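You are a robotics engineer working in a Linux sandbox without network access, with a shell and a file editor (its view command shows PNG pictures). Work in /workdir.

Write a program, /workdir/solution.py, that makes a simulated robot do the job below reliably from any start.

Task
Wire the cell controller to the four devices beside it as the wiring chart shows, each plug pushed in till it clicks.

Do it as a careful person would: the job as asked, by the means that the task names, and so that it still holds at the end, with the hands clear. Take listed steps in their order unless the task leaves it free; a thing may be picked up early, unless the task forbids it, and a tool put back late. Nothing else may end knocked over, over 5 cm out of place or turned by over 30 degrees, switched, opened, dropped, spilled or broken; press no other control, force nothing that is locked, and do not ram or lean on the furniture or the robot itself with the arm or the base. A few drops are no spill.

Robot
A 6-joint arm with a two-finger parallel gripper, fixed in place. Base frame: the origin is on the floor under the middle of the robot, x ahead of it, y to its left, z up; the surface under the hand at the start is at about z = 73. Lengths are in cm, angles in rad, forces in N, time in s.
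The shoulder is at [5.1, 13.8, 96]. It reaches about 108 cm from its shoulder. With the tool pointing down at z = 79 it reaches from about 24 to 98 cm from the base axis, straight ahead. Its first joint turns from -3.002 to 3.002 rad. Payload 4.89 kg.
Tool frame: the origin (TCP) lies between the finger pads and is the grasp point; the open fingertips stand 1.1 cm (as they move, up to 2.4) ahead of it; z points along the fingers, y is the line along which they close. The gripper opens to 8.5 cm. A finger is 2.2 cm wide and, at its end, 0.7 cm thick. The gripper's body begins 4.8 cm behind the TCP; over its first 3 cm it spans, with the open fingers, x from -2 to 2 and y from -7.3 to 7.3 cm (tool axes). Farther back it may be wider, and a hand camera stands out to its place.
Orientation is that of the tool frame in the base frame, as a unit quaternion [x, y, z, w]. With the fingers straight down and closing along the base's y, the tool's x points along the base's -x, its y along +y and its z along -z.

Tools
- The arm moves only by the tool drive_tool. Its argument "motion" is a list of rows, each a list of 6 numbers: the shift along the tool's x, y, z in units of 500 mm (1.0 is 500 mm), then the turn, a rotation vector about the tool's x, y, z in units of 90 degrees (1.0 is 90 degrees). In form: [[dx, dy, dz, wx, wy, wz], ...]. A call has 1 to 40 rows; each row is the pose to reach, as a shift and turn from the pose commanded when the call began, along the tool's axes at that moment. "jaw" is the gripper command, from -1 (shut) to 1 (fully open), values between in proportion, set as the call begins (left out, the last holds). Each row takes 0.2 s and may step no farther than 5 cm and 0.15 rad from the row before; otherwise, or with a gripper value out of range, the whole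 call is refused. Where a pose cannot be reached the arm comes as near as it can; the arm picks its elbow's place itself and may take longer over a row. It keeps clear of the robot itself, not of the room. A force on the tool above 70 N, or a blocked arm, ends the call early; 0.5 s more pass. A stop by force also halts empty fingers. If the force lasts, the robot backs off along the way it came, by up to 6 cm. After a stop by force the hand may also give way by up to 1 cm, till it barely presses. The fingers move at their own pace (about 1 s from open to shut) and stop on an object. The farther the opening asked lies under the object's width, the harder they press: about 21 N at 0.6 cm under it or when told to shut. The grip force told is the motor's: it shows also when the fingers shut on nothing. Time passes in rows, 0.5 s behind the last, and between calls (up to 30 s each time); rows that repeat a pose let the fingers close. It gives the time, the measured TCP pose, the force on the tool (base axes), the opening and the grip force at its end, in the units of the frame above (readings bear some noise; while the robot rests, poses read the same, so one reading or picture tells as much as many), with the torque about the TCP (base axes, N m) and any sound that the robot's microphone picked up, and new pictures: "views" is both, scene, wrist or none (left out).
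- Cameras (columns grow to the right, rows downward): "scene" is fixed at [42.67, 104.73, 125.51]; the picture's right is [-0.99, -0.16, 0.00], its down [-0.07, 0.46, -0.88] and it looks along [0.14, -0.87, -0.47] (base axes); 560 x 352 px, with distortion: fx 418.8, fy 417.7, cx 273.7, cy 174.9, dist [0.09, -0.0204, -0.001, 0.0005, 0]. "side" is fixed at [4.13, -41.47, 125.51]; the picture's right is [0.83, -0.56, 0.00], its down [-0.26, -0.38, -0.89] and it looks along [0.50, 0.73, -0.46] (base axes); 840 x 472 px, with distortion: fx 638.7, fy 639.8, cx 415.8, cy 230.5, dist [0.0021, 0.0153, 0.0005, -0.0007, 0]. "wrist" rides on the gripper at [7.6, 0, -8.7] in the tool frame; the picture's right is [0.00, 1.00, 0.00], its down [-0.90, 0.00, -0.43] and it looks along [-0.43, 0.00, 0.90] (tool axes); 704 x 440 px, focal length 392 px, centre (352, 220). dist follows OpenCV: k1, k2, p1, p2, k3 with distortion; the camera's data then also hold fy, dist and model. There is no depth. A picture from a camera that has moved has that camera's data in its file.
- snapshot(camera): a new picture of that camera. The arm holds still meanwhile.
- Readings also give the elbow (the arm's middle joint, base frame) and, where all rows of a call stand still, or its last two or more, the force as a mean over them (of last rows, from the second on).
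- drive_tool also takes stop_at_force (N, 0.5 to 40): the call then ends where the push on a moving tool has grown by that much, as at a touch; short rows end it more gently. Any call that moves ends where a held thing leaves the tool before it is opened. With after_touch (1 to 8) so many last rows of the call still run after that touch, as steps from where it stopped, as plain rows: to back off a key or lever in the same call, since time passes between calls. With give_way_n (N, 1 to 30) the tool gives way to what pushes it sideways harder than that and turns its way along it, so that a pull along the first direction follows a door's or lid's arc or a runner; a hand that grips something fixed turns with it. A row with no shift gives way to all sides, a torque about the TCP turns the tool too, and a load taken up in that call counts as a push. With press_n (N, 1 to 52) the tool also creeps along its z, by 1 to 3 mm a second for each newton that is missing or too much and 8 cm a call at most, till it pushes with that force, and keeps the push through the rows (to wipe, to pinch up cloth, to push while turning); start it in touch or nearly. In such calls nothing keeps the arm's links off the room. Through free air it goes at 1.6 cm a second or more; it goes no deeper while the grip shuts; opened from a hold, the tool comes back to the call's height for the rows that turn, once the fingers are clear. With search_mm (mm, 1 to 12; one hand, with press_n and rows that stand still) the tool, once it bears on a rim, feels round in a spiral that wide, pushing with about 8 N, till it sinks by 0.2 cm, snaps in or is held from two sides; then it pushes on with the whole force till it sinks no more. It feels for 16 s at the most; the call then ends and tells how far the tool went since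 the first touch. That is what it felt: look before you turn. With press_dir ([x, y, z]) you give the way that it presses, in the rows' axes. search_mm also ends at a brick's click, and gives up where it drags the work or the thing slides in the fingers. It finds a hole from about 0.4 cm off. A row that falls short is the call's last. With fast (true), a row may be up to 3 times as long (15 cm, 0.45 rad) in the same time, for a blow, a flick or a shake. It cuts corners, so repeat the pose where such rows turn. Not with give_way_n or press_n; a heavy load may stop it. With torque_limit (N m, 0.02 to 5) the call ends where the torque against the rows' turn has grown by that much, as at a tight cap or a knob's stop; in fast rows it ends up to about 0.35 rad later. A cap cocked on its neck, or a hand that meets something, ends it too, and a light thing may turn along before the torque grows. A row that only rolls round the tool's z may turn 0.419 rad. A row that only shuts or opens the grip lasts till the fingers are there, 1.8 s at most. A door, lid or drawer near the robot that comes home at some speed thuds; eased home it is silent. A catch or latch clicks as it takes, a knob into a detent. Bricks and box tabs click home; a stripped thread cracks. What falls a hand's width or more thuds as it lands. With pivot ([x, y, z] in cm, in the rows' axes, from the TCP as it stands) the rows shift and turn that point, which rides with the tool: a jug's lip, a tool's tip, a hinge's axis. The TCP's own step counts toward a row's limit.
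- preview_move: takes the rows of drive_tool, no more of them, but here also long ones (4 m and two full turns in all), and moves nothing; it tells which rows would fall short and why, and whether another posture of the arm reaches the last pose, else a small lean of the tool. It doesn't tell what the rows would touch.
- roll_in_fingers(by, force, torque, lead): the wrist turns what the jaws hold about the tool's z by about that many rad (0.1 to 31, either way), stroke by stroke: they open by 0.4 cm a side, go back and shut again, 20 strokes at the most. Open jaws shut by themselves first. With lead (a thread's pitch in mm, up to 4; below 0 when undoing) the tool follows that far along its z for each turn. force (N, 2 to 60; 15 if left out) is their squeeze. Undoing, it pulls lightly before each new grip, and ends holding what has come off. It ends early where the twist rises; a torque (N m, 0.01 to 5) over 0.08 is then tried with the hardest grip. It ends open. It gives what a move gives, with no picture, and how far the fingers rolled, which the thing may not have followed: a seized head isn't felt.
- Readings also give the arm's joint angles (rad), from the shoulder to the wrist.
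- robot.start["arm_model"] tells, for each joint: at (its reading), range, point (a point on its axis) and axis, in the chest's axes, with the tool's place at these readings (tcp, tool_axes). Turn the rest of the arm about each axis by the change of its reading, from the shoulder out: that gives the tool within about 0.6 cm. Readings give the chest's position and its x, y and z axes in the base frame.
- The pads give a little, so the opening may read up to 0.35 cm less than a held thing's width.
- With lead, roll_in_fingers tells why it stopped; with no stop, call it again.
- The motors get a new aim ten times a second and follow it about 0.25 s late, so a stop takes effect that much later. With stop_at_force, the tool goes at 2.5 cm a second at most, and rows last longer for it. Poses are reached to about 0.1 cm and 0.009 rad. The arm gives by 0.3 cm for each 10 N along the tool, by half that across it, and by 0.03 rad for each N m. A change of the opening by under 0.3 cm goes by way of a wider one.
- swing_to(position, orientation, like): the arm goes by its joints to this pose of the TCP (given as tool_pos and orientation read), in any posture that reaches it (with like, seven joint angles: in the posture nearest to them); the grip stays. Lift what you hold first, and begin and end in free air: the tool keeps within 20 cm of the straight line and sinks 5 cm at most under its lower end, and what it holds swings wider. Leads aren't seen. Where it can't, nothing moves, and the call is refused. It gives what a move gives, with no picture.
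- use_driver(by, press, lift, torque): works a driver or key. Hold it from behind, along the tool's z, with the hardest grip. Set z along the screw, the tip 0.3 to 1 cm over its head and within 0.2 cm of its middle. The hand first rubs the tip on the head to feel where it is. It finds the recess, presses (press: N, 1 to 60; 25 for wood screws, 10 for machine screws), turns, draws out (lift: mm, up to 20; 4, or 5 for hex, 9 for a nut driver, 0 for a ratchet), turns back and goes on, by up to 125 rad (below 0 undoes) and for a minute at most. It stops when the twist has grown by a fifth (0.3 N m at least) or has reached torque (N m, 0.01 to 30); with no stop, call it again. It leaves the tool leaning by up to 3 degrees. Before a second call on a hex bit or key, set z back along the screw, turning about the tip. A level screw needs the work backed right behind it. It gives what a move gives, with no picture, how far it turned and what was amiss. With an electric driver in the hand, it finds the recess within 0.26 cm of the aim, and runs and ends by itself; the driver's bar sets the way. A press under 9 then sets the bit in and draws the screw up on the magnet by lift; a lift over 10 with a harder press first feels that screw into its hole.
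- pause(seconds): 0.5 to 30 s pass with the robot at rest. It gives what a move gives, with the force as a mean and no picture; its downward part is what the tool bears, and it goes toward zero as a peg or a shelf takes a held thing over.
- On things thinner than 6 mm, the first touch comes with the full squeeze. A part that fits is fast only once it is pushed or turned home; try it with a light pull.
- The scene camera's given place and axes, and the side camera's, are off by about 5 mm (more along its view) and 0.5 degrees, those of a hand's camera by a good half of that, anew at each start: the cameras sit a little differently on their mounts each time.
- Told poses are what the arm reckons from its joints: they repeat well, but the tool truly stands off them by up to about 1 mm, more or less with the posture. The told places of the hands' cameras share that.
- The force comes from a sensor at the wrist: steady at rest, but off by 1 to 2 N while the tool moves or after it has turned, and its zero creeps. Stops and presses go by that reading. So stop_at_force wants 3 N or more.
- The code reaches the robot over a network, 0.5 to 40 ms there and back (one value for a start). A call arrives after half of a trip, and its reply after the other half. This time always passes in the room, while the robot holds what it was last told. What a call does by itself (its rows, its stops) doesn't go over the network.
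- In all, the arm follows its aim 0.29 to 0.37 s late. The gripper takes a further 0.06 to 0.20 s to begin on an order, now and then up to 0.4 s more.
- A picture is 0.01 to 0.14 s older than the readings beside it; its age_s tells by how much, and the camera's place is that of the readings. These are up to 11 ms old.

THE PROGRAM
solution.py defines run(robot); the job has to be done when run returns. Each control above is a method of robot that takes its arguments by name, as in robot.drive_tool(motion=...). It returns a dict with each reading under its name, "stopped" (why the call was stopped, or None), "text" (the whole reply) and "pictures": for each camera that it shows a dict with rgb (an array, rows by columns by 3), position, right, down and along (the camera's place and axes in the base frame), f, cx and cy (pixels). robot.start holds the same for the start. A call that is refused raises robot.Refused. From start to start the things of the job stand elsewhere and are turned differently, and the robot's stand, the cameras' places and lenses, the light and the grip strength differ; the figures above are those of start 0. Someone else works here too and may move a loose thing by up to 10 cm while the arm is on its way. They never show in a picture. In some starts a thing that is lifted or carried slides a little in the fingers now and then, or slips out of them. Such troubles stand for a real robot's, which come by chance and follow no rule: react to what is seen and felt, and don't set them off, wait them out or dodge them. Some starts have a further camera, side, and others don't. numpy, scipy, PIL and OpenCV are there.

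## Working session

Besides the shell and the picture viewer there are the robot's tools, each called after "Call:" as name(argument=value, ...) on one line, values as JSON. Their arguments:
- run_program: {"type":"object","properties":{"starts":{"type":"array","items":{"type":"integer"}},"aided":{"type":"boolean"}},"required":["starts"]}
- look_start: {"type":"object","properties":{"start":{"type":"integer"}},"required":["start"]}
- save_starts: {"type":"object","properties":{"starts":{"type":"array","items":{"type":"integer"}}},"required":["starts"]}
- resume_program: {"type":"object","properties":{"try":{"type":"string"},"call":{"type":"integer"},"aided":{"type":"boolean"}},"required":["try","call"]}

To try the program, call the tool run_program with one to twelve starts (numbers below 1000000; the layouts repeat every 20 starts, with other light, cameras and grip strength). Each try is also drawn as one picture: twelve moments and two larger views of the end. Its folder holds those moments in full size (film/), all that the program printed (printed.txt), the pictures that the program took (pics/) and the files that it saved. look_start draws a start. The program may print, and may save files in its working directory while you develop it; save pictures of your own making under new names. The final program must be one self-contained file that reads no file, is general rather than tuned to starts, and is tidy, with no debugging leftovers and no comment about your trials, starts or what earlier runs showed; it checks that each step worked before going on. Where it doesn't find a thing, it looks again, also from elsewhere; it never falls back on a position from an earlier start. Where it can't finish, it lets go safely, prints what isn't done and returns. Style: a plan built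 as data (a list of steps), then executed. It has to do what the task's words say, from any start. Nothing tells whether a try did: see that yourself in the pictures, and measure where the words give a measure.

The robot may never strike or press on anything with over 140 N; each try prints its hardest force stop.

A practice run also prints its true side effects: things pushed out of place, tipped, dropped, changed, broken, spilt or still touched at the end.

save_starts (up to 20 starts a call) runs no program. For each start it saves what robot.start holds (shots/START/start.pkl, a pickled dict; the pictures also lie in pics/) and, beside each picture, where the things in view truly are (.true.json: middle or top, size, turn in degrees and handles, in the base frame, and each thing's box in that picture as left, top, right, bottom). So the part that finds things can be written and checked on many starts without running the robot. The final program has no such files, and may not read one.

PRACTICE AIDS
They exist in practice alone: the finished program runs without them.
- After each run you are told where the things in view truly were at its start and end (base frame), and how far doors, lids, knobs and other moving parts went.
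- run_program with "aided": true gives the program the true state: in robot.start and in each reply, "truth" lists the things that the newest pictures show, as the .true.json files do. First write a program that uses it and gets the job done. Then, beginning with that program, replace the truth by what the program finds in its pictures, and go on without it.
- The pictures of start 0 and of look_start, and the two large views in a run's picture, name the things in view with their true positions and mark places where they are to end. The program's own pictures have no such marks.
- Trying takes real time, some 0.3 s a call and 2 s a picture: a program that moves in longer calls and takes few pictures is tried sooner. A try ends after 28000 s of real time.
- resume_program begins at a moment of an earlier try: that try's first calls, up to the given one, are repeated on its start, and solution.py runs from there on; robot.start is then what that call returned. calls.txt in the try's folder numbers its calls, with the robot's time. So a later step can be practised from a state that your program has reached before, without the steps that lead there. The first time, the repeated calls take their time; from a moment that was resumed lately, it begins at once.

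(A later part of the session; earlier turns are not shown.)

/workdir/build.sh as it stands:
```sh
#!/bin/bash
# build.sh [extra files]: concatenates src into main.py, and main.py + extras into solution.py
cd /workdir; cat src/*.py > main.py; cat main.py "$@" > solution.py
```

```bash
cd /workdir && sed -n 1,330p src/50_job.py
```

```text
# ---------------------------------------------------------------- the job

CARRY_HEIGHT = 6.0      # of a held plug, over the seated ones
MOST_STEPS = 24         # for one lead


class Job:
    def __init__(self, robot):
        self.robot, self.arm = robot, Arm(robot)
        self.row = None
        self.seated = set()         # sockets with their plug in
        self.loose = {}             # socket -> the loose plug that is to go there
        self.overview = []          # the views that those plugs were found in
        self.table = None           # the TableMap of the last look
        self.burden = {}            # lead -> how surely each other one is in its way
        self.held = None            # the plug in the fingers, in the tool frame
        self.spot = None            # where that plug can be laid down
        self.pinned = False         # whether a cable lies across that plug's own
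        self.checked = False        # whether the seated plugs were seen since the last move
        self.searched = None        # the lead that was searched for since the last look
        self.freed = None           # the lead that was last laid down anew
        self.steps, self.setbacks = Counter(), Counter()    # for each lead
        self.past_grips = []

    # ---- finding the housings

    def survey(self):
        """Finds the sockets, and with them the wrist camera's true place."""
        tried = []
        for _, valve, yaw in self.row_guesses():
            if all(np.linalg.norm(valve - other) > 4 for other in tried):
                tried.append(valve)
                if self.measure_row(valve, yaw):
                    return
        raise Trouble("the controller and the devices were not found")

    def row_guesses(self):
        arm = self.arm
        views = [View(picture) for picture in self.robot.start["pictures"].values()]
        yield from sorted((guess for view in views for guess in guess_rows(view)), key=lambda g: -g[0])[:2]
        for bearing in deg([0, -30, 30, 60, -60]):
            pose = arm.viewpoint(65 * heading(bearing) + TABLE_Z * UP, bearing, deg(15), 58)
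            yield from guess_rows(arm.look(*self.overhead(pose), opening=WIDE_OPEN))[:1]

    def measure_row(self, valve, yaw):
        arm, views, spots = self.arm, [], []
        for along, distance in ((8, 38), (44, 36), (25, 36), (52, 27), (-6, 27), (22, 25)):
            middle = valve + along * heading(yaw + np.pi / 2) + SOCKET_HEIGHT * UP
            views.append(arm.look(*self.overhead(arm.viewpoint(middle, yaw, deg(20), distance)), opening=WIDE_OPEN))
            spots += spot_sockets(views[-1], middle, yaw)
            valve, yaw = straighten(spots, valve, yaw)
            row = match_row(spots, valve, yaw)
            if row is not None:
                break
        else:
            return False
        left, right = row.offsets["code reader"] - 5, row.offsets["door monitor"] + 5
        for y, swing, tilt, distance in ((left, 25, 28, 22), (14, -20, 10, 22), (0, 0, 32, 20),
                                         (-14, 25, 10, 22), (right, -25, 28, 22)):
            target = row.world([0, y, SOCKET_HEIGHT])
            views.append(arm.look(arm.viewpoint(target, row.yaw + deg(swing), deg(tilt), distance)))
        row, mount, sightings = adjust_row(row, views, 0.8)
        if min(sightings.values()) == 0 or sum(sightings.values()) < 20:
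            return False
        self.row, arm.mount = row, mount
        return True

    def overhead(self, pose):
        """A way to a pose that rises first and sinks last."""
        top = max(pose[0][2], self.arm.aim[2])
        return [(np.r_[self.arm.aim[:2], top], self.arm.aim_axes), (np.r_[pose[0][:2], top], pose[1]), pose]

    # ---- finding the plugs

    def seat(self, socket, gap=0.0):
        """The plug as it sits in a socket, or stands off from that by a gap."""
        return Plug(LEAD_OF[socket], self.row.socket(*socket) - (BODY[0] + gap) * heading(self.row.yaw), self.row.axes)

    def open_ends(self, lead):
        """The lead's empty sockets, from right to left."""
        return sorted(set(ENDS[lead]) - self.seated, key=lambda s: self.row.local(self.row.socket(*s))[1])

    def see(self, *poses, **options):
        view = self.arm.look(*poses, **options)
        view.labels = label_pixels(view, self.row)
        return view

    def see_from_above(self, x, y, tilt, distance):
        """A view of a place in the row frame, taken from over the table in front of the housings."""
        arm, row = self.arm, self.row
        target = row.world([np.clip(x, -30, -5), np.clip(y, -50, 42), 0])
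        rise = row.origin[2] + 12.5 - arm.aim[2]
        first = [(arm.aim + rise * UP, arm.aim_axes)] if rise > 0 else []
        return self.see(*first, arm.viewpoint(target, row.yaw, deg(tilt), distance, deg(10)), opening=WIDE_OPEN)

    def sweep(self, x, ys, tilt, distance):
        ys = sorted(ys, reverse=bool(self.row.local(self.arm.aim)[1] > np.mean(ys)))
        return [self.see_from_above(x, y, tilt, distance) for y in ys]

    def loose_only(self, views, lead):
        return without(views, lead, solids_of(self.seat(s) for s in ENDS[lead] if s in self.seated))

    def scan(self):
        """Maps the table and finds the loose plugs."""
        self.overview = self.sweep(-19, (-33, -11, 11, 33), 0, 38)
        self.table, self.searched = TableMap(self.overview, self.row), None
        for lead in LEADS:
            self.map_plugs(lead, self.overview)
        self.burden = burdens(self.table, self.row, self.loose)

    def map_plugs(self, lead, views):
        """Gives the lead's left plug its left socket, so that the cable doesn't cross itself."""
        ends = self.open_ends(lead)
        plugs = sketch_plugs(self.loose_only(views, lead), self.row, lead)[:len(ends)] if ends else []
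        self.loose = {socket: plug for socket, plug in self.loose.items() if plug.lead != lead}
        self.loose.update(zip(ends, sorted(plugs, key=lambda plug: self.row.local(plug.centre)[1])))

    def close_views(self, x, y):
        return [self.see_from_above(x, y + aside, tilt, distance)
                for aside, tilt, distance in ((8, -8, 25), (0, 14, 27), (-8, -8, 25))]

    def inspect(self, socket):
        """The socket's loose plug and the plugs around it, measured in three close views."""
        rough, row = self.loose[socket], self.row
        views = self.close_views(*row.local(rough.world([-3.5, 0, 0]))[:2])

        def distance(plug):
            return np.linalg.norm(plug.centre - rough.centre)

        leads = {plug.lead for plug in self.loose.values() if distance(plug) < 7}
        plugs = [plug for lead in leads
                 for plug in find_plugs(self.loose_only(views, lead), row, lead, len(self.open_ends(lead)))]
        own = min((plug for plug in plugs if plug.lead == rough.lead), key=distance, default=None)
        if own is None or distance(own) > 3:
            raise Trouble(f"the {rough.lead} plug is not where it was")
        return own, [plug for plug in plugs if plug is not own], views

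    # ---- planning

    def burden_on(self, lead, wired):
        """How surely a wired lead, or else a loose one, is in the lead's way."""
        return max([0] + [self.burden[lead][other] for other in LEADS if wired != bool(self.open_ends(other))])

    def easily_freed(self, lead):
        return len(self.open_ends(lead)) == 2 and lead != self.freed and self.burden_on(lead, wired=False) < 0.5

    def steps_for(self, lead):
        """A lead that lies under wired ones, or that can't be wired as it lies, is first laid down anew."""
        ends = self.open_ends(lead)
        missing = not set(ends) <= set(self.loose)
        if missing and self.searched != lead:
            return [Step("search", lead)]
        stuck = missing or self.setbacks[lead] >= (2 if len(ends) == 2 else 4)
        if stuck or self.easily_freed(lead) and self.burden_on(lead, wired=True) > 0.4:
            return ([Step("unplug", lead, socket) for socket in ENDS[lead] if socket in self.seated]
                    + [Step("free", lead)] + [Step("connect", lead, socket) for socket in ENDS[lead]])
        return [Step("connect", lead, socket) for socket in order_ends(self.row, self.loose, lead)]

    def make_plan(self):
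        """The steps that are left, going by the last look. A lead that is begun is finished first,
        one that keeps failing goes last."""
        def rank(lead):
            return self.steps[lead] // 12, len(self.open_ends(lead)), lead not in (self.freed, self.searched)

        leads = [lead for lead in LEADS if self.open_ends(lead) and self.steps[lead] < MOST_STEPS]
        order = sorted(order_leads(self.table, self.row, leads, self.burden), key=rank)
        plan = [step for lead in order for step in self.steps_for(lead)]
        if not self.checked:
            plan.insert(0 if "pop" in self.arm.heard else len(plan), Step("check"))
        return plan

    # ---- taking hold

    def least_tilt(self, socket):
        """The tilt with which the arm reaches the socket."""
        for tilt in np.arange(TILT, deg(39), deg(2)):
            axes = hand(self.row.yaw, tilt)
            if all(self.arm.reaches(self.seat(socket).centre + rise * UP - fingertip(0) * axes[:, 2], axes) for rise in (0, 4)):
                break
        return tilt

    def fits(self, grip):
        return (all(self.arm.reaches(*grip.pose(back=back)) for back in (0, 5, 10))
                and hand_fits(self.row, [self.seat(s) for s in self.seated], *grip.pose(), grip.opening))

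    def choose_grip(self, socket, plug, neighbours, views):
        row, neighbours = self.row, neighbours + [self.seat(s) for s in self.seated]
        cable, clear = trace_cable(plug, views, row)
        cables = find_cables(views + self.overview, row, plug.centre, [plug] + neighbours)
        own = cables.pop(plug.lead)
        apart = np.linalg.norm((own[:, None] - cable) * [1, 1, 0.4], axis=-1).min(1) > 0.6
        finder = GripFinder(row, plug, np.concatenate([own[apart], *cables.values()]), neighbours, self.fits)
        grip = finder.best(self.least_tilt(socket), cable, clear, self.past_grips)
        if grip is None or grip.cost > (5 if self.easily_freed(plug.lead) else 22):
            self.setbacks[plug.lead] += 1
            raise Trouble(f"the {plug.lead} plug lies where the fingers can't get at it")
        self.spot = free_spot(finder, plug.centre + grip.draw, stub(row, OTHER_END[socket]))
        self.pinned = finder.pinned()
        return grip

    def approach(self, grip):
        return self.see(grip.pose(grip.landing, 10), grip.pose(grip.landing, 5), opening=max(grip.opening, 2.7))

    def take(self, socket):
        """Shuts the fingers on the socket's loose plug, or on its cable if they can't get at the plug,
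        and draws it free. Gives the grip."""
        self.checked = False
        plug, neighbours, views = self.inspect(socket)
        lead = plug.lead

        def own(pictures):
            return without(self.loose_only(pictures, lead), lead, solids_of(n for n in neighbours if n.lead == lead))

        plug = settle_plug(plug, own(views), self.row)
        grip = self.choose_grip(socket, plug, neighbours, views)
        view = self.approach(grip)
        if grip.use == "pull":
            there = cable_is_there(lead, grip, view)
        else:
            there = not plug_has_left(plug, view)
            closer = settle_plug(plug, own(views + [view]), self.row)
            grip = replace(grip, tip=grip.tip + (closer.centre - plug.centre), yaw=grip.yaw + wrap(closer.yaw - plug.yaw))
            plug = closer
        if not there:
            raise Trouble(f"the {lead} plug has moved")
        self.shut_on(lead, grip)
        if grip.use != "pull":
            self.note_held(plug, grip)
        if grip.draw.any():
            self.arm.shift(grip.draw + 0.2 * UP, step=0.7, stop_at_force=5)
        return grip

    def reach(self, pose, force, lead):
        self.arm.move(pose, step=1, stop_at_force=force, rest=1)
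        if np.linalg.norm(self.arm.position - pose[0]) > 0.45:
            raise Trouble(f"the fingers met something at the {lead} lead")

    def shut_on(self, lead, grip):
        """On a plug the fingers shut gently at first, lest they crush a cable beside it."""
        arm = self.arm
        self.past_grips.append(grip)
        arm.move(grip.pose(grip.landing, 3.5), step=2, opening=grip.first_opening, rest=3 * (grip.first_opening == 0))
        self.reach(grip.pose(grip.landing), 6, lead)
        if grip.landing[:2].any():
            self.reach(grip.pose(grip.landing * UP), 7, lead)
        if grip.landing[2] > 0:
            arm.move(opening=grip.opening, rest=3)
            self.reach(grip.pose(), 6, lead)
        low, high = {"wire": (1.3, 1.72), "shift": (0.2, 1.72)}.get(grip.use, (0.08, 0.55))
        if grip.opening > high > 1:
            arm.move(opening=high, rest=3)
        if arm.opening < high + 0.15 or high < 1:
            arm.move(opening=0, rest=2)
        if not low < arm.opening < high:
            raise Trouble(f"the fingers shut to {arm.opening:.2f} cm at the {lead} lead")

    def note_held(self, plug, grip):
        """The pads have set the plug square between them."""
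        arm = self.arm
        forward = unit(arm.axes.T @ plug.axes[:, 0] * [1, 0, 1])
        across = np.array([0, np.sign(np.cos(plug.yaw - grip.yaw)), 0])
        self.held = Plug(plug.lead, arm.axes.T @ (plug.centre - arm.position) * [1, 0, 1],
                         np.stack([forward, across, np.cross(forward, across)], 1))

    def in_hand(self):
        """The held plug in the base frame."""
        return Plug(self.held.lead, self.arm.position + self.arm.axes @ self.held.centre, self.arm.axes @ self.held.axes)

    def holding(self, centre, axes):
        """The tool's pose that puts the held plug there."""
        tool = axes @ self.held.axes.T
        return centre - tool @ self.held.centre, tool

    def carry(self, x, y, axes):
        """Lifts the held plug and brings it over a place in the row frame. From under a cable it goes forward
        first. If the lead is caught, the plug goes back the way it came, to be laid down there."""
        arm, row, plug = self.arm, self.row, self.in_hand()
        width, here = arm.opening, row.local(plug.centre)
        way = [(here, plug.axes)]
        if self.pinned:
            ahead = row.local(plug.world([np.clip(-6 - here[0], 0, 4), 0, 0]))
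            way = [(ahead, plug.axes), ([min(x, -6), ahead[1]], axes)]
        elif here[0] > -6:
            way.append(([-6, here[1]], plug.axes))
        trail = [(arm.aim, arm.aim_axes)]
        for place, turned in way + [([x, y], axes)]:
            pose = self.holding(row.world([*place[:2], CARRY_HEIGHT]), turned)
            if not arm.move(pose, step=2, stop_at_force=6) or np.linalg.norm(arm.force) > 8:
                arm.move(*trail[::-1], step=1, stop_at_force=10)
                self.spot = None
                raise Trouble(f"the {plug.lead} lead is caught")
            trail.append(pose)
        if arm.opening < min(width - 0.25, 1.2):
            self.held = None
            raise Trouble(f"the {plug.lead} plug slipped out")

    def lay_down(self):
        """Lays the held plug on its spot, pointing toward the faces as far as the wrist allows."""
        arm, row, plug = self.arm, self.row, self.in_hand()
        yaw, hand_yaw = wrap(plug.yaw - row.yaw), wrap(np.arctan2(-arm.axes[0, 1], arm.axes[1, 1]) - row.yaw)
        swing = np.clip(np.clip(yaw, -deg(40), deg(40)) - yaw, -deg(80) - hand_yaw, deg(80) - hand_yaw)
        self.pinned = False
        if self.spot is not None:
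            self.carry(*row.local(self.spot)[:2], turn("z", swing) @ plug.axes)
        arm.shift((BODY[2] + 0.05 - row.local(self.in_hand().centre)[2]) * UP, step=1, stop_at_force=4)

    def let_go(self):
        """Lays down what is held, opens the fingers and lifts them clear, giving way to a cable that clings."""
        arm = self.arm
        if self.held is not None and arm.opening > 0.15:
            try:
                self.lay_down()
            except Trouble as trouble:
                print(trouble)
        self.held = None
        if arm.asked < max(arm.opening - 0.12, 0.1):
            arm.move(opening=arm.opening + 0.9, rest=2)
        for _ in range(6):
            start, rise = arm.aim, 10 - self.row.local(arm.aim)[2]
            if rise < 0.5 or arm.shift(rise / arm.aim_axes[2, 2] * arm.aim_axes[:, 2], step=1.5, stop_at_force=4):
                return
            away = unit(arm.force * [1, 1, 0])
            arm.shift(0.7 * unit(start - arm.aim) + 1.5 * away, step=1, stop_at_force=5)

    # ---- plugging in

    def gap(self):
        """How far the held plug's body stands off the faces."""
        return -self.row.local(self.in_hand().centre)[0] - BODY[0]
```

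```bash
cd /workdir && sed -n '331,$p' src/50_job.py
```

```text
    def before(self, socket, gap, rise=0.0):
        """The tool's pose that holds the plug in line with the socket, its tip that far from the face."""
        return self.holding(self.seat(socket, TIP[KIND[self.held.lead]] + gap).centre + rise * UP, self.row.axes)

    def enter(self, socket, feel):
        """Sets the held plug's tip into the socket, straight or feeling for the hole. Tells whether it went in."""
        arm = self.arm
        arm.move(self.before(socket, 0.5), step=0.5, rest=2)
        if feel:
            arm.move(self.before(socket, 0.15), step=0.4, rest=1)
            arm.move(rest=3, press_n=13, press_dir=[float(v) for v in arm.aim_axes.T @ heading(self.row.yaw)], search_mm=6)
            arm.aim, arm.aim_axes = arm.position, arm.axes
        else:
            arm.move(self.before(socket, -0.55), step=0.3, rest=2)
        return self.gap() < TIP[KIND[self.held.lead]] - 0.22 or "snap" in arm.heard

    def push_home(self):
        """Pushes the held plug on till it clicks, then takes the load off. Tells whether it clicked."""
        arm, forward = self.arm, heading(self.row.yaw)
        for _ in range(7):
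            if "snap" in arm.heard or -arm.force @ forward > 26:
                break
            arm.shift(max(0.25, (arm.position - arm.aim) @ forward + self.gap() + 0.35) * forward, step=0.3, rest=1)
        if "snap" in arm.heard:
            arm.shift(0.15 * forward, rest=1)
        arm.move((arm.position, arm.axes), step=0.4)
        return "snap" in arm.heard

    def back_out(self):
        self.arm.shift(-max(4 - self.gap(), 0) * heading(self.row.yaw), step=0.7)

    def take_seated(self, socket, plug):
        self.checked = False
        tilt = self.least_tilt(socket)
        grip = Grip("wire", plug.world([-0.3, 0, FINGER_HALF_WIDTH * np.sin(tilt) - 0.5]), self.row.yaw, tilt, 2.5)
        self.arm.move(grip.pose(back=10), opening=grip.opening)
        self.shut_on(plug.lead, grip)
        self.note_held(plug, grip)
        self.spot = None

    # ---- laying a lead down anew

    def grip_middle(self, lead, plugs):
        """A grip on the lead's cable, as near to its middle as the fingers can get."""
        row = self.row

        def within_reach(places):
            return np.array([x > TABLE_EDGE and self.arm.reaches(row.world([x, y, 2.4]), hand(row.yaw, 0))
                             for x, y in places], bool)

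        cells = self.table.cells(lead)[::7]
        cells = cells[within_reach(cells)]
        if len(cells) < 5:
            raise Trouble(f"the {lead} lead was not found within reach")
        x, y = cells[np.argsort(off_middle(cells, plugs))[4]]
        views = self.close_views(x + 1, y)
        solids = list(self.loose.values()) + [self.seat(s) for s in self.seated]
        cables = find_cables(views, row, row.world([x + 4, y, 0]), solids)
        own = cables.pop(lead)
        own = own[within_reach(row.local(own)[:, :2])]
        clutter = Clutter(row, np.concatenate(list(cables.values())), solids, self.fits)
        grips = clutter.cheapest(clutter.on_lead(own, 0.7 * off_middle(row.local(own)[:, :2], plugs)), self.past_grips)
        if not grips or grips[0].cost > 22:
            raise Trouble(f"the {lead} lead lies where the fingers can't get at it")
        return grips[0]

    def way_to_bed(self, lead, grip, plugs):
        """The poses that carry the lead, hanging from the grip, to a free place and draw it out there,
        with the inside of its bend toward the faces."""
        row = self.row
        place, yaw = row.local(grip.tip)[:2], wrap(grip.yaw - row.yaw)
        near = [cell for cell in self.table.cells(lead) - place if np.linalg.norm(cell) < 8]
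        side = 1 if np.sum(near, 0) @ heading(yaw + np.pi / 2)[:2] > 0 else -1
        legs = legs_of(place, yaw + side * np.pi / 2, plugs)
        hang = legs.max()

        def pose(place, height, yaw):
            return Grip("lift", row.world([*place, height]), row.yaw + yaw, 0.0, 0).pose()

        for bend, angle in beds(self.table, row, lead, legs, self.seated):
            ahead, turned = heading(angle)[:2], angle - side * np.pi / 2
            over = bend + (hang - 0.5) * ahead
            way = [pose(place, hang + 10, yaw), pose((place + over) / 2, hang + 10, (yaw + turned) / 2)]
            way += [pose(bend + out * ahead, height, turned) for out, height in
                    ((hang - 0.5, hang + 10), (hang - 0.5, hang + 1), (0.64 * hang, 0.62 * hang), (1.5, 2), (0, 0.5))]
            if all(self.arm.reaches(*p) for p in way[2:]):
                return way
        raise Trouble(f"there is no room for the {lead} lead")

    # ---- the steps

    def search(self, step):
        """Looks for a lead's missing plugs from nearer by and from other sides."""
        self.searched = step.lead
        seen = self.table.cells(step.lead)[:, 1]
        ys = np.arange(seen.min() - 4, seen.max() + 12, 12) if len(seen) else np.arange(-50, 47, 16)
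        tilt = (14, -6, 22)[self.steps[step.lead] % 3]
        self.map_plugs(step.lead, [view for x in (-9, -21) for view in self.sweep(x, ys, tilt, 28)])

    def free(self, step):
        """Lifts a loose lead from under the others, by its middle, and lays it down on top of them."""
        arm, lead = self.arm, step.lead
        self.freed, self.setbacks[lead], self.checked = lead, 0, False
        plugs = np.reshape([self.row.local(p.centre)[:2] for p in self.loose.values() if p.lead == lead], (-1, 2))
        grip = self.grip_middle(lead, plugs)
        way = self.way_to_bed(lead, grip, plugs)
        if not cable_is_there(lead, grip, self.approach(grip)):
            self.freed = None
            raise Trouble(f"the {lead} lead has moved")
        self.shut_on(lead, grip)
        lifted = arm.move(grip.pose(grip.landing * [1, 1, 0] + UP), way[0], step=2, stop_at_force=6)
        if not (lifted and arm.move(*way[1:3], step=2, stop_at_force=6, rest=4)):
            arm.move(grip.pose(0.5 * UP), step=1.5, stop_at_force=8)
            raise Trouble(f"the {lead} lead is caught")
        arm.move(*way[3:-1], step=1)
        arm.move(way[-1], step=1, stop_at_force=4)
        if arm.opening < 0.08:
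            self.freed = None
            raise Trouble(f"the {lead} lead slipped out")

    def unplug(self, step):
        """Takes the one seated plug of a lead out again, so that the lead can be laid down anew."""
        self.take_seated(step.socket, self.seat(step.socket))
        self.back_out()
        self.seated.remove(step.socket)
        self.arm.heard = ""

    def connect(self, step):
        arm, row, lead, socket = self.arm, self.row, step.lead, step.socket
        self.setbacks[lead] += 1
        if self.take(socket).use != "wire":
            return
        self.carry(-6.5 if self.pinned else -8, row.local(row.socket(*socket))[1], row.axes)
        arm.move(self.before(socket, 1.3, CARRY_HEIGHT - SOCKET_HEIGHT), self.before(socket, 1.3), step=2)
        arm.heard = arm.heard.replace("snap", "")
        if not any(self.enter(socket, feel) and self.push_home() for feel in (False, True)):
            self.back_out()
            raise Trouble(f"the {lead} plug did not click into {' '.join(socket)}")
        self.seated.add(socket)
        self.held, self.setbacks[lead] = None, 0

    def check(self, _):
        """Looks at every seated plug, and pushes home one that stands off."""
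        self.checked, self.arm.heard = True, ""
        views = self.sweep(-5, (-28, -9, 9, 28), -8, 26)
        for socket in sorted(self.seated):
            plug = max((fit_plug(self.seat(socket, gap), views, (0.3, 0, 0, 0, 0.02, 0.03)) for gap in (0, 0.7)),
                       key=lambda p: p.match)
            gap = -self.row.local(plug.centre)[0] - BODY[0]
            if plug.match < 0.6:
                print(f"the {plug.lead} plug has come out of {' '.join(socket)}")
                self.seated.remove(socket)
            elif gap > 0.25 and self.steps[plug.lead] < MOST_STEPS:
                self.reseat(socket, plug)

    def reseat(self, socket, plug):
        self.steps[plug.lead] += 6
        self.take_seated(socket, plug)
        self.arm.heard = ""
        self.push_home()
        self.held = None
        self.let_go()

    def execute(self, step):
        """Does a step, frees the hand whatever came of it, and looks at what is left."""
        self.steps[step.lead] += 1
        try:
            getattr(self, step.action)(step)
        except (Trouble, self.robot.Refused) as trouble:
            print(trouble)
        self.let_go()
        if step.action != "search" and len(self.seated) < len(LEAD_OF):
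            self.scan()
```

```bash
cd /workdir && cat src/30_sight.py src/35_plugs.py
```

```text
# ---------------------------------------------------------------- what each pixel shows

UNKNOWN, TABLE = len(LEADS), len(LEADS) + 1

# log(red / green) and log(blue / green), less the table's, from sheen to shade.
CHROMA = {
    "blue": [(-0.05, 0.38), (-0.4, 0.65)],
    "green": [(-0.18, -0.3), (-0.8, -0.7)],
    "red": [(0.75, -0.05), (1.6, -0.15)],
    "orange": [(0.55, -0.42), (0.85, -0.8), (1.0, -1.5)],
    "black": [(0.25, 0.0), (0.36, 0.0)],
    "purple": [(0.55, 0.55), (0.8, 0.9)],
    "yellow": [(0.25, -0.55), (0.42, -1.6)],
}
TABLE_CHROMA = np.array([-0.22, -0.02])
CORNERS = np.array(list(itertools.product((-1.0, 1.0), repeat=3)))


def box(low, high):
    return (np.add(low, high) + CORNERS * np.subtract(high, low)) / 2


def fill(low, high, spacing=0.5):
    sides = [np.linspace(a, b, int((b - a) / spacing) + 2) for a, b in zip(low, high)]
    return np.stack(np.meshgrid(*sides), -1).reshape(-1, 3)


def fingertip(opening):
    """How far the fingertips stand ahead of the TCP."""
    return np.interp(opening, [0, 2, 3.2, 5.5, WIDE_OPEN], [2.4, 2.4, 2.31, 1.95, 1.07])


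def finger_boxes(opening):
    """Pad, finger and linkage of one side as (low, high) in the tool frame; the other side mirrors it."""
    y, z = opening / 2, fingertip(opening)
    return [((-1.1, y, z - 3.8), (1.1, y + 0.75, z)),
            ((-0.9, y + 0.5, z - 3.8), (0.9, y + 1.45, z - 1.3)),
            ((-2.0, y, z - 9.0), (2.0, y + 4.2, z - 4.3)),
            ((-1.4, y, z - 5.0), (1.4, y + 2.2, z - 3.4))]


def housing_box(row, housing):
    width, depth, height = HOUSINGS[housing][:3]
    return (0, row.offsets[housing] - width / 2, 0), (depth, row.offsets[housing] + width / 2, height)


def outline(view, solids, margin=0):
    """The mask of convex solids, each given by its corners."""
    mask = np.zeros(view.rgb.shape[:2], np.uint8)
    for corners in solids:
        corners = corners[view.depth(corners) > 0.5]
        if len(corners) > 2:
            cv2.fillConvexPoly(mask, cv2.convexHull(np.round(view.project(corners)).astype(np.int32)), 1)
    return grow(mask, margin)


def grow(mask, pixels):
    disc = cv2.getStructuringElement(cv2.MORPH_ELLIPSE, (2 * pixels + 1,) * 2)
    return cv2.dilate(mask.astype(np.uint8), disc) > 0


def solid(mask, pixels):
    """The parts of a mask that are at least that wide."""
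    return cv2.morphologyEx(mask.astype(np.uint8), cv2.MORPH_OPEN, np.ones((pixels, pixels), np.uint8)) > 0


def gripper_outline(view, margin):
    position, axes, opening = view.tool
    return outline(view, [box(*b) * [1, side, 1] @ axes.T + position
                          for b in finger_boxes(opening) for side in (-1, 1)], margin)


@functools.cache
def chroma_table():
    """The nearest of the leads' colours and the table's, for chroma from -2 to 2 in steps of 0.01."""
    grid = np.stack(np.meshgrid(*[np.linspace(-2, 2, 401)] * 2, indexing="ij"), -1)
    distances = [np.min([np.linalg.norm(grid - p, axis=-1) for a, b in itertools.pairwise(CHROMA[lead])
                         for p in np.linspace(a, b, 12)], 0) for lead in LEADS]
    return np.argmin(distances + [np.full(grid.shape[:2], 9.0), np.linalg.norm(grid, axis=-1)], 0).astype(np.uint8)


def undo_glare(labels, rgb, table, level):
    """Tells orange from yellow and blue from the table by differences of the channels, which glare leaves alone."""
    balanced = np.exp(rgb[..., [0, 2]] + TABLE_CHROMA - table)
    red, blue = np.moveaxis(balanced - np.exp(rgb[..., [1]]) - np.exp(level) * np.expm1(TABLE_CHROMA), -1, 0)
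    orange, yellow = LEADS.index("orange"), LEADS.index("yellow")
    warm = np.isin(labels, [orange, yellow]) & (rgb[..., 1] > level) & grow(rgb[..., 0] > np.log(235), 5)
    labels[warm] = np.where(-blue > 1.4 * red, yellow, orange)[warm]
    bluish = rgb[..., 2] - rgb[..., 1] > max(table[1], 0) + np.where(rgb[..., 2] > np.log(245), 0.07, 0.14)
    labels[(labels == TABLE) & bluish & (rgb[..., 1] > level - 0.3)] = LEADS.index("blue")


def label_pixels(view, row):
    """For each pixel of a wrist picture the lead it shows, TABLE or UNKNOWN."""
    rgb = np.log(cv2.GaussianBlur(view.rgb.astype(np.float32), (0, 0), 0.7) + 4)
    chroma = rgb[..., [0, 2]] - rgb[..., [1]]
    fingers = gripper_outline(view, 5)
    housings = outline(view, [row.world(box(*housing_box(row, h))) for h in HOUSINGS], 2)
    open_view = ~fingers & ~housings
    table = TABLE_CHROMA
    for radius in (0.2, 0.12, 0.08):
        near = open_view & (np.linalg.norm(chroma - table, axis=-1) < radius)
        table = np.median(chroma[near], 0) if near.any() else table
    index = np.clip(np.round((chroma - table + 2) * 100), 0, 400).astype(int)
    labels = chroma_table()[index[..., 0], index[..., 1]]
    level = np.percentile(rgb[near, 1], 60) if near.any() else 9
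    undo_glare(labels, rgb, table, level)
    black = labels == LEADS.index("black")
    doubtful = grow((labels < UNKNOWN) & ~black, 2) | (rgb[..., 1] > level)     # colour fringes, metal
    labels[black & doubtful] = UNKNOWN
    light = rgb.max(-1)
    valley = light < cv2.morphologyEx(light, cv2.MORPH_CLOSE, np.ones((11, 11), np.uint8)) + np.log(0.5)
    labels[solid(valley & (np.ptp(rgb, axis=-1) < 0.75) & (labels != TABLE), 3)] = LEADS.index("black")
    black = solid(black & ~doubtful & open_view, 2)
    shade = rgb[..., 1] - cv2.morphologyEx(rgb[..., 1], cv2.MORPH_CLOSE, np.ones((61, 61), np.uint8))
    labels[(labels == TABLE) & grow(black, 11) & (shade < np.log(0.6))] = UNKNOWN   # black sides mirror the table
    top = np.zeros_like(labels)
    cv2.fillConvexPoly(top, cv2.convexHull(np.argwhere(solid(labels == TABLE, 9) | fingers)[:, ::-1].astype(np.int32)), 1)
    labels[grow(top == 0, 5) & (labels == LEADS.index("black"))] = UNKNOWN          # the floor
    labels[fingers | (housings & np.isin(labels, [TABLE, LEADS.index("black")]))] = UNKNOWN
    for housing, lead in (("valve block", "blue"), ("door monitor", "yellow")):
        alike = outline(view, [row.world(box(*housing_box(row, housing)))], 4)
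        labels[alike & (labels == LEADS.index(lead))] = UNKNOWN
    return labels


# ---------------------------------------------------------------- plugs

@dataclass
class Plug:
    lead: str
    centre: np.ndarray
    axes: np.ndarray
    match: float = 0.0      # how well its outline fits the pictures, up to 1

    @property
    def yaw(self):
        return np.arctan2(self.axes[1, 0], self.axes[0, 0])

    def world(self, local):
        return np.asarray(local, float) @ self.axes.T + self.centre

    def local(self, world):
        return (np.asarray(world, float) - self.centre) @ self.axes


def rod(x0, radius0, x1, radius1):
    angles = np.arange(8) * np.pi / 4
    return np.array([[x, r * np.cos(a), r * np.sin(a)] for x, r in ((x0, radius0), (x1, radius1)) for a in angles])


def plug_solids(lead):
    """Body, strain relief and metal tip in the plug's frame."""
    tip = (0.6, 0.4) if KIND[lead] == "data" else (0.28, 0.28)
    rounded = np.concatenate([CORNERS * (BODY - 0.1 * (1 - e)) for e in np.eye(3)])
    return (rounded, rod(-BODY[0], 0.4, -BODY[0] - RELIEF, 0.28),
            box((BODY[0], -tip[0], -tip[1]), (BODY[0] + TIP[KIND[lead]], *tip)))


def edge_distance(view, corners, pixels):
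    """How many pixels each pixel lies outside the outline of a convex solid."""
    points = view.project(corners)
    points = points[cv2.convexHull(points.astype(np.float32), returnPoints=False).ravel()]
    edges = np.roll(points, -1, 0) - points
    normals = unit(np.c_[edges[:, 1], -edges[:, 0]])
    return np.max(pixels @ normals.T - np.sum(points * normals, 1), 1)


def fit_plug(plug, views, doubt):
    """Fits the plug's outline to the views; `doubt` is the spread allowed to its shift and its turn,
    along and about its own axes."""
    own = LEADS.index(plug.lead)
    body, relief, tip = plug_solids(plug.lead)
    free = np.flatnonzero(doubt)
    spread = np.r_[np.asarray(doubt, float)[free], 0.6]

    def moved(x):
        change = np.zeros(6)
        change[free] = x[:-1]
        return Plug(plug.lead, plug.world(change[:3]), plug.axes @ rotation(change[3:]))

    def outside(trial, view, pixels):
        return np.minimum(*(edge_distance(view, trial.world(s), pixels) for s in (body, relief)))

    def evidence(trial, band):
        for view in views:
            scale = view.focal[0] / view.depth(trial.centre)
            if not view.inside(trial.centre, -scale):
                continue
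            span = int(3.2 * scale)
            pixels = np.mgrid[-span:span, -span:span].reshape(2, -1).T + view.project(trial.centre).astype(int)
            pixels = pixels[np.all((pixels >= 0) & (pixels < view.labels.shape[::-1]), 1)]
            labels = view.labels[pixels[:, 1], pixels[:, 0]]
            distance = outside(trial, view, pixels) / scale
            metal = (edge_distance(view, trial.world(tip), pixels) < 0.12 * scale) & (plug.lead == "black")
            cable = edge_distance(view, trial.world(rod(-2.2, 0.35, -3.5, 0.6)), pixels) < 0
            chosen = (np.abs(distance) < band) & np.isin(labels, [own, TABLE]) & ~metal & ~cable
            yield view, pixels[chosen], labels[chosen] == own, scale, distance[chosen]

    def errors(x, seen, softness):
        trial = moved(x)
        return np.concatenate([(0.5 - 0.5 * np.tanh((outside(trial, view, pixels) - x[-1]) / (softness * scale)) - lit)
                               * 15 / scale for view, pixels, lit, scale, _ in seen] + [x / spread * 0.7])

    x = np.zeros(len(spread))
    for band, softness in ((0.6, 0.16), (0.3, 0.07)):
        x = least_squares(errors, x, args=(list(evidence(moved(x), band)), softness), x_scale=spread,
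                          max_nfev=10, ftol=1e-3).x
    found = moved(x)
    seen = list(evidence(found, 0.45))
    if seen:
        lit = np.concatenate([s[2] for s in seen])
        distance = np.concatenate([s[4] - np.clip(x[-1], -1, 1.5) / s[3] for s in seen])
        inner, outer = lit[distance < -0.08], lit[distance > 0.08]
        found.match = inner.sum() / (len(inner) + 20) - outer.sum() / (len(outer) + 20)
    return found


AREA = (-38, -56), (1, 48)                      # where loose leads may lie, in the row frame
LYING = (0.5, 0.5, 0.0, 0.0, 0.0, 0.3)          # doubts: flat on the table,
PROPPED = (0.5, 0.5, 0.3, 0.3, 0.2, 0.3)        # or resting on a lead


def sketch_plugs(views, row, lead):
    """Places where the views show something of a loose plug's colour and shape, best first."""
    cell = 0.15
    seen = np.concatenate([row.local(v.hit(np.argwhere(v.labels == LEADS.index(lead))[::7, ::-1], row.origin))
                           for v in views])
    seen = seen[np.all((seen[:, :2] > AREA[0]) & (seen[:, :2] < AREA[1]), 1)]
    if len(seen) < 20:
        return []
    low, high = seen.min(0) - 2.5, seen.max(0) + 2.5
    x, y = np.meshgrid(np.arange(low[0], high[0], cell), np.arange(low[1], high[1], cell))
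    own, table = [], []
    for view, z in itertools.product(views, (0.45, 1.15)):
        points = row.world(np.stack([x, y, np.full_like(x, z)], -1))
        own.append(view.sample(np.float32(view.labels == LEADS.index(lead)), points))
        table.append(view.sample(np.float32(view.labels == TABLE), points))
    empty = np.max(table, 0)
    filled = np.float32(np.minimum(np.sum(own, 0) / np.maximum(np.sum(own, 0) + np.sum(table, 0), 1.5), 1 - empty))
    i, j = np.meshgrid(*[np.arange(-20, 21) * cell] * 2)
    yaws, scores = np.arange(0, 2 * np.pi, deg(10)), []
    for yaw in yaws:
        u, v = i * np.cos(yaw) + j * np.sin(yaw), np.abs(j * np.cos(yaw) - i * np.sin(yaw))
        body = (np.abs(u) < 1.3) & (v < 0.7)
        relief = (u < -1.6) & (u > -2.8) & (v < 0.2)
        around = (np.abs(u) < 2.1) & (v < 1.45) & ((np.abs(u) > 1.6) | (v > 1.0)) & ~((u < 0) & (v < 0.5))
        inside = 0.85 * body / body.sum() + 0.15 * relief / relief.sum()
        around = np.float32(around / around.sum())
        scores.append(cv2.filter2D(filled, -1, np.float32(inside - 0.5 * around))
                      - cv2.filter2D(empty, -1, np.float32(0.5 * inside))
                      + np.minimum(cv2.filter2D(empty, -1, around) - 0.5, 0))
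    best = np.max(scores, 0) * (x < -0.7)
    plugs = []
    while len(plugs) < 3 and best.max() > 0.45:
        peak = np.unravel_index(np.argmax(best), best.shape)
        yaw = row.yaw + yaws[np.argmax([s[peak] for s in scores])]
        plugs.append(Plug(lead, row.world([x[peak], y[peak], BODY[2]]), turn("z", yaw), best[peak]))
        best[np.hypot(x - x[peak], y - y[peak]) < 1.5] = 0
    return plugs


def without(views, lead, solids):
    """The views with the lead's colour blanked where the solids are."""
    blanked = [copy.copy(view) for view in views]
    for view in blanked:
        covered = outline(view, solids, 3) & (view.labels == LEADS.index(lead))
        view.labels = np.where(covered, UNKNOWN, view.labels)
    return blanked


def solids_of(plugs):
    return [plug.world(part) for plug in plugs for part in plug_solids(plug.lead)]


def find_plugs(views, row, lead, count):
    """Up to `count` loose plugs of the lead, fitted to the views. The cable tells back from front."""
    def merit(plug):
        return plug.match + 0.05 * trace_cable(plug, views, row, 6)[1].sum()

    plugs = []
    for _ in range(count):
        rest = without(views, lead, solids_of(plugs))
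        sketches = sketch_plugs(rest, row, lead)[:2]
        fits = []
        for sketch, swing in itertools.product(sketches, (0, np.pi, deg(20), -deg(20))):
            if not fits or max(f[0] for f in fits) < 1.2:
                plug = fit_plug(Plug(lead, sketch.centre, sketch.axes @ turn("z", swing)), rest, LYING)
                fits.append((merit(plug), plug))
        if fits:
            plugs.append(max(fits, key=lambda f: f[0])[1])
    for k in list(range(len(plugs))) * len(plugs):
        rest = without(views, lead, solids_of(plugs[:k] + plugs[k + 1:]))
        plugs[k] = fit_plug(plugs[k], rest, LYING)
    return [plug for plug in plugs if plug.match > 0.75]


def settle_plug(plug, views, row):
    """The best fit of a plug: flat on the table, unless the views clearly show it propped up."""
    flat = fit_plug(Plug(plug.lead, np.r_[plug.centre[:2], row.origin[2] + BODY[2]], turn("z", plug.yaw)), views, LYING)
    propped = fit_plug(flat, views, PROPPED)
    rise = propped.centre[2] - flat.centre[2]
    clearly = rise > 0.15 or rise > 0.03 and abs(propped.axes[2, 0]) > deg(3.5)
    return propped if clearly and propped.match > flat.match - 0.005 else flat


def plug_has_left(plug, view):
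    """Whether the view shows the table where the plug was, or none of its colour."""
    labels = view.sample(view.labels, plug.world(fill(-0.7 * BODY, 0.7 * BODY, 0.2))[None], UNKNOWN, cv2.INTER_NEAREST)
    return np.mean(labels == TABLE) > 0.15 or np.mean(labels == LEADS.index(plug.lead)) < 0.1 * np.mean(labels != UNKNOWN)
```

```bash
cd /workdir; cat e_rel.py mkres.py exp_log.py exp_dev.py; ls; ls runs 2>/dev/null | tail -30
```

```text
def go(job, info):
    arm, row = job.arm, job.row; arm.asked = 0
    x, y, _ = row.local(arm.aim); axes = arm.aim_axes; hang = 22
    def at(x, y, z): return row.world([x, y, z + 2.4]), axes
    def tell(t, ok): print(t, ok, row.local(arm.position).round(1), arm.force.round(1), arm.opening, arm.heard); arm.move(rest=2, views="both")
    for k, (px, py) in enumerate(((x, y), (5, y), (-8, y + 20), (-8, y - 20), (x, y))):
        top = 2.8 + np.sqrt((hang + 22) ** 2 - (px ** 2 + (py - y) ** 2))
        if k:
            z = row.local(arm.aim)[2] - 2.4
            tell("side", arm.move(at(px, py, min(z, 30)), step=2, stop_at_force=5))
        ok = arm.move(at(px, py, top), step=2, stop_at_force=4); tell("up", ok)
        if ok: break
    arm.move(at(-7, y, 34), at(-7, y, 23), at(-14, y, 13.5), at(-27, y, 2), at(-28.5, y, .5), step=1.5)
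    job.let_go(); job.scan()
from devv import *
import sys,pickle,os
# mkres.py EXP.py RUN:CALL ... : solution.py for resume_program; EXP defines go(job, info)
st=pickle.load(open(glob.glob('shots/*/start.pkl')[0],'rb')); S=[]
for a in sys.argv[2:]:
    run,n=a.split(':'); n=int(n); R=Run(run); r=[r for r in R.recs if r['n']==n and 'tool_pos' in r][0]
    notes=[q['note'] for q in R.recs if 'note' in q and q['n']<=n]; last=lambda k:([q[k] for q in notes if k in q] or [None])[-1]
    S.append(dict(name=a,pos=r['tool_pos'],row=[R.row.origin.tolist(),R.row.yaw,R.row.offsets],mount=R.mount.tolist(),seated=last('seated') or [],lift=last('lift'),way=last('way'),lead=r['tag'].split()[0]))
model={k:np.asarray(v).tolist() for k,v in st['arm_model'].items()}
os.system('./build.sh exp_log.py exp_dev.py')
open('solution.py','a').write(f'''
STATES={S!r}
{open(sys.argv[1]).read()}
def run(robot):
    spy=Spy(robot); spy.start={{**robot.start,"arm_model":{model!r},"chest position":{np.asarray(st["chest position"]).tolist()!r}}}
    info=min(STATES,key=lambda s:np.linalg.norm(np.subtract(s["pos"],robot.start["tool_pos"])))
    job=Job(spy); job.row=Row(np.array(info["row"][0]),*info["row"][1:]); job.arm.mount=np.array(info["mount"]); job.seated=set(map(tuple,info["seated"]))
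    spy.note(row=info["row"],mount=info["mount"])
    try: go(job,info)
    except Exception: traceback.print_exc(file=__import__("sys").stdout)
    print("END real", round(time.time() - spy.t0), "calls", spy.n, dict(CNT))
''')
import json, time
LOG = open("log.jsonl", "w")
class Spy:
    """dev only: logs every call, with the truth."""
    def __init__(s, robot):
        s.r = robot; s.start = robot.start; s.Refused = robot.Refused; s.n = 0; s.tag = ""; s.truth = []; s.t0 = time.time()
    def __getattr__(s, name):
        f = getattr(s.r, name)
        def call(**kw):
            r = f(**kw); s.n += 1
            if r.get("truth") is not None and r.get("pictures"): s.truth = r["truth"]
            rec = {k: v for k, v in r.items() if k not in ("pictures", "text") and not k.startswith(("chest", "joints allow", "elbow"))}
            rec.update(n=s.n, call=name, tag=s.tag, real=round(time.time() - s.t0, 1), kw={k: (len(v) if k == "motion" else v) for k, v in kw.items()},
                       cams={c: [float(v) for v in p["position"]] for c, p in (r.get("pictures") or {}).items()})
            LOG.write(json.dumps(rec, default=lambda o: np.asarray(o).tolist()) + "\n"); LOG.flush()
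            return r
        return call
    def note(s, **kw):
        LOG.write(json.dumps(dict(note=kw, n=s.n), default=lambda o: np.asarray(o).tolist()) + "\n"); LOG.flush()
import traceback
OUT = []; CNT = Counter()
def _wrap(name):
    f = getattr(Job, name)
    def g(self, *a, **k):
        spy = self.robot; old = spy.tag
        step = bool(a) and isinstance(a[0], Step)
        spy.tag = (f"{a[0].lead} {name}" if step else name if name in ("scan", "survey", "reseat") else (old.split() or [""])[0] + " " + name)
        if step:
            CNT[name] += 1
            if name != "connect": OUT.append(f"{spy.n} {name} {a[0].lead}")
        try:
            out = f(self, *a, **k)
            if name == "survey": spy.note(row=[self.row.origin, self.row.yaw, self.row.offsets], mount=self.arm.mount)
            if name == "scan": spy.note(loose=[vars(p) for p in self.loose.values()], seated=list(self.seated), burden=self.burden)
            if name == "choose_grip":
                p = a[1]; spy.note(grip=vars(out), plug=vars(p), socket=a[0], seated=list(self.seated), neighbours=[vars(q) for q in a[2]], spot=self.spot)
                q = self.row.local(p.centre)
                OUT.append(f"{spy.n} {p.lead} {a[0][1]} {q[0]:.1f},{q[1]:.1f},{q[2]:.1f} {np.degrees(wrap(p.yaw - self.row.yaw)):.0f} m{p.match:.2f} {out.use} t{np.degrees(out.tilt):.0f} L{(out.landing @ p.axes).round(1)} c{out.cost:.1f} {'pinned' * int(self.pinned)}")
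            if name == "way_to_bed":
                spy.note(lift=vars(a[1]), way=[w[0] for w in out]); e, s = self.row.local([out[-1][0], out[3][0]])
                OUT.append(f"   at {self.row.local(a[1].tip).round(1)} yaw {np.degrees(wrap(a[1].yaw - self.row.yaw)):.0f} c{a[1].cost:.1f} L{a[1].landing.round(1)} -> {e[:2].round()} from {s.round()}")
            if name == "take" and self.held is not None: spy.note(held=vars(self.held))
            return out
        except Trouble as t:
            if not hasattr(t, "seen"): t.seen = 1; spy.note(trouble=str(t)); OUT.append(f"{spy.n} ! {t}"); print(spy.n, end=" ! ")
            raise
        finally:
            spy.tag = old
            open("steps.txt", "w").write("\n".join(OUT) + "\n")
    setattr(Job, name, g)
for _n in "survey scan search inspect choose_grip take carry enter push_home let_go connect check free unplug grip_middle way_to_bed reseat".split():
    _wrap(_n)
_run = run
def run(robot):
    spy = Spy(robot)
    try: _run(spy)
    except Exception: traceback.print_exc(file=__import__("sys").stdout)
    print("END real", round(time.time() - spy.t0), "calls", spy.n, dict(CNT))
build.sh
colstat.py
dev.py
devv.py
e_rel.py
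exp_aided.py
exp_base.py
exp_cap.py
exp_dev.py
exp_lay.py
exp_log.py
exp_survey.py
exp_w.py
film.py
grips.py
lays.py
lg.py
main.py
mkres.py
mont.py
pics
runs
shots
show.py
solution.py
src
src_v2
src_v3
src_v4
start0
stops.py
t_arch.py
t_blk.py
t_blk2.py
t_blk3.py
t_bur.py
t_cab.py
t_chroma.py
t_exp.py
t_grip.py
t_hind.py
t_hind2.py
t_lab.py
t_map.py
t_pitch.py
t_plan.py
t_plug.py
t_px.py
t_slip.py
t_surv.py
t_teal.py
t_v4.py
t_v4b.py
tile.py
v
wid.py
011_start69
012_start70
012_start71
012_start72
012_start73
012_start74
012_start75
012_start76
012_start77
012_start78
012_start79
013_start60
013_start68
013_start71
013_start73
013_start75
014_start80
014_start81
014_start82
014_start84
014_start88
014_start91
014_start94
014_start95
015_start91
016_start95
017_start82
018_start91
019_start95
020_start82
```

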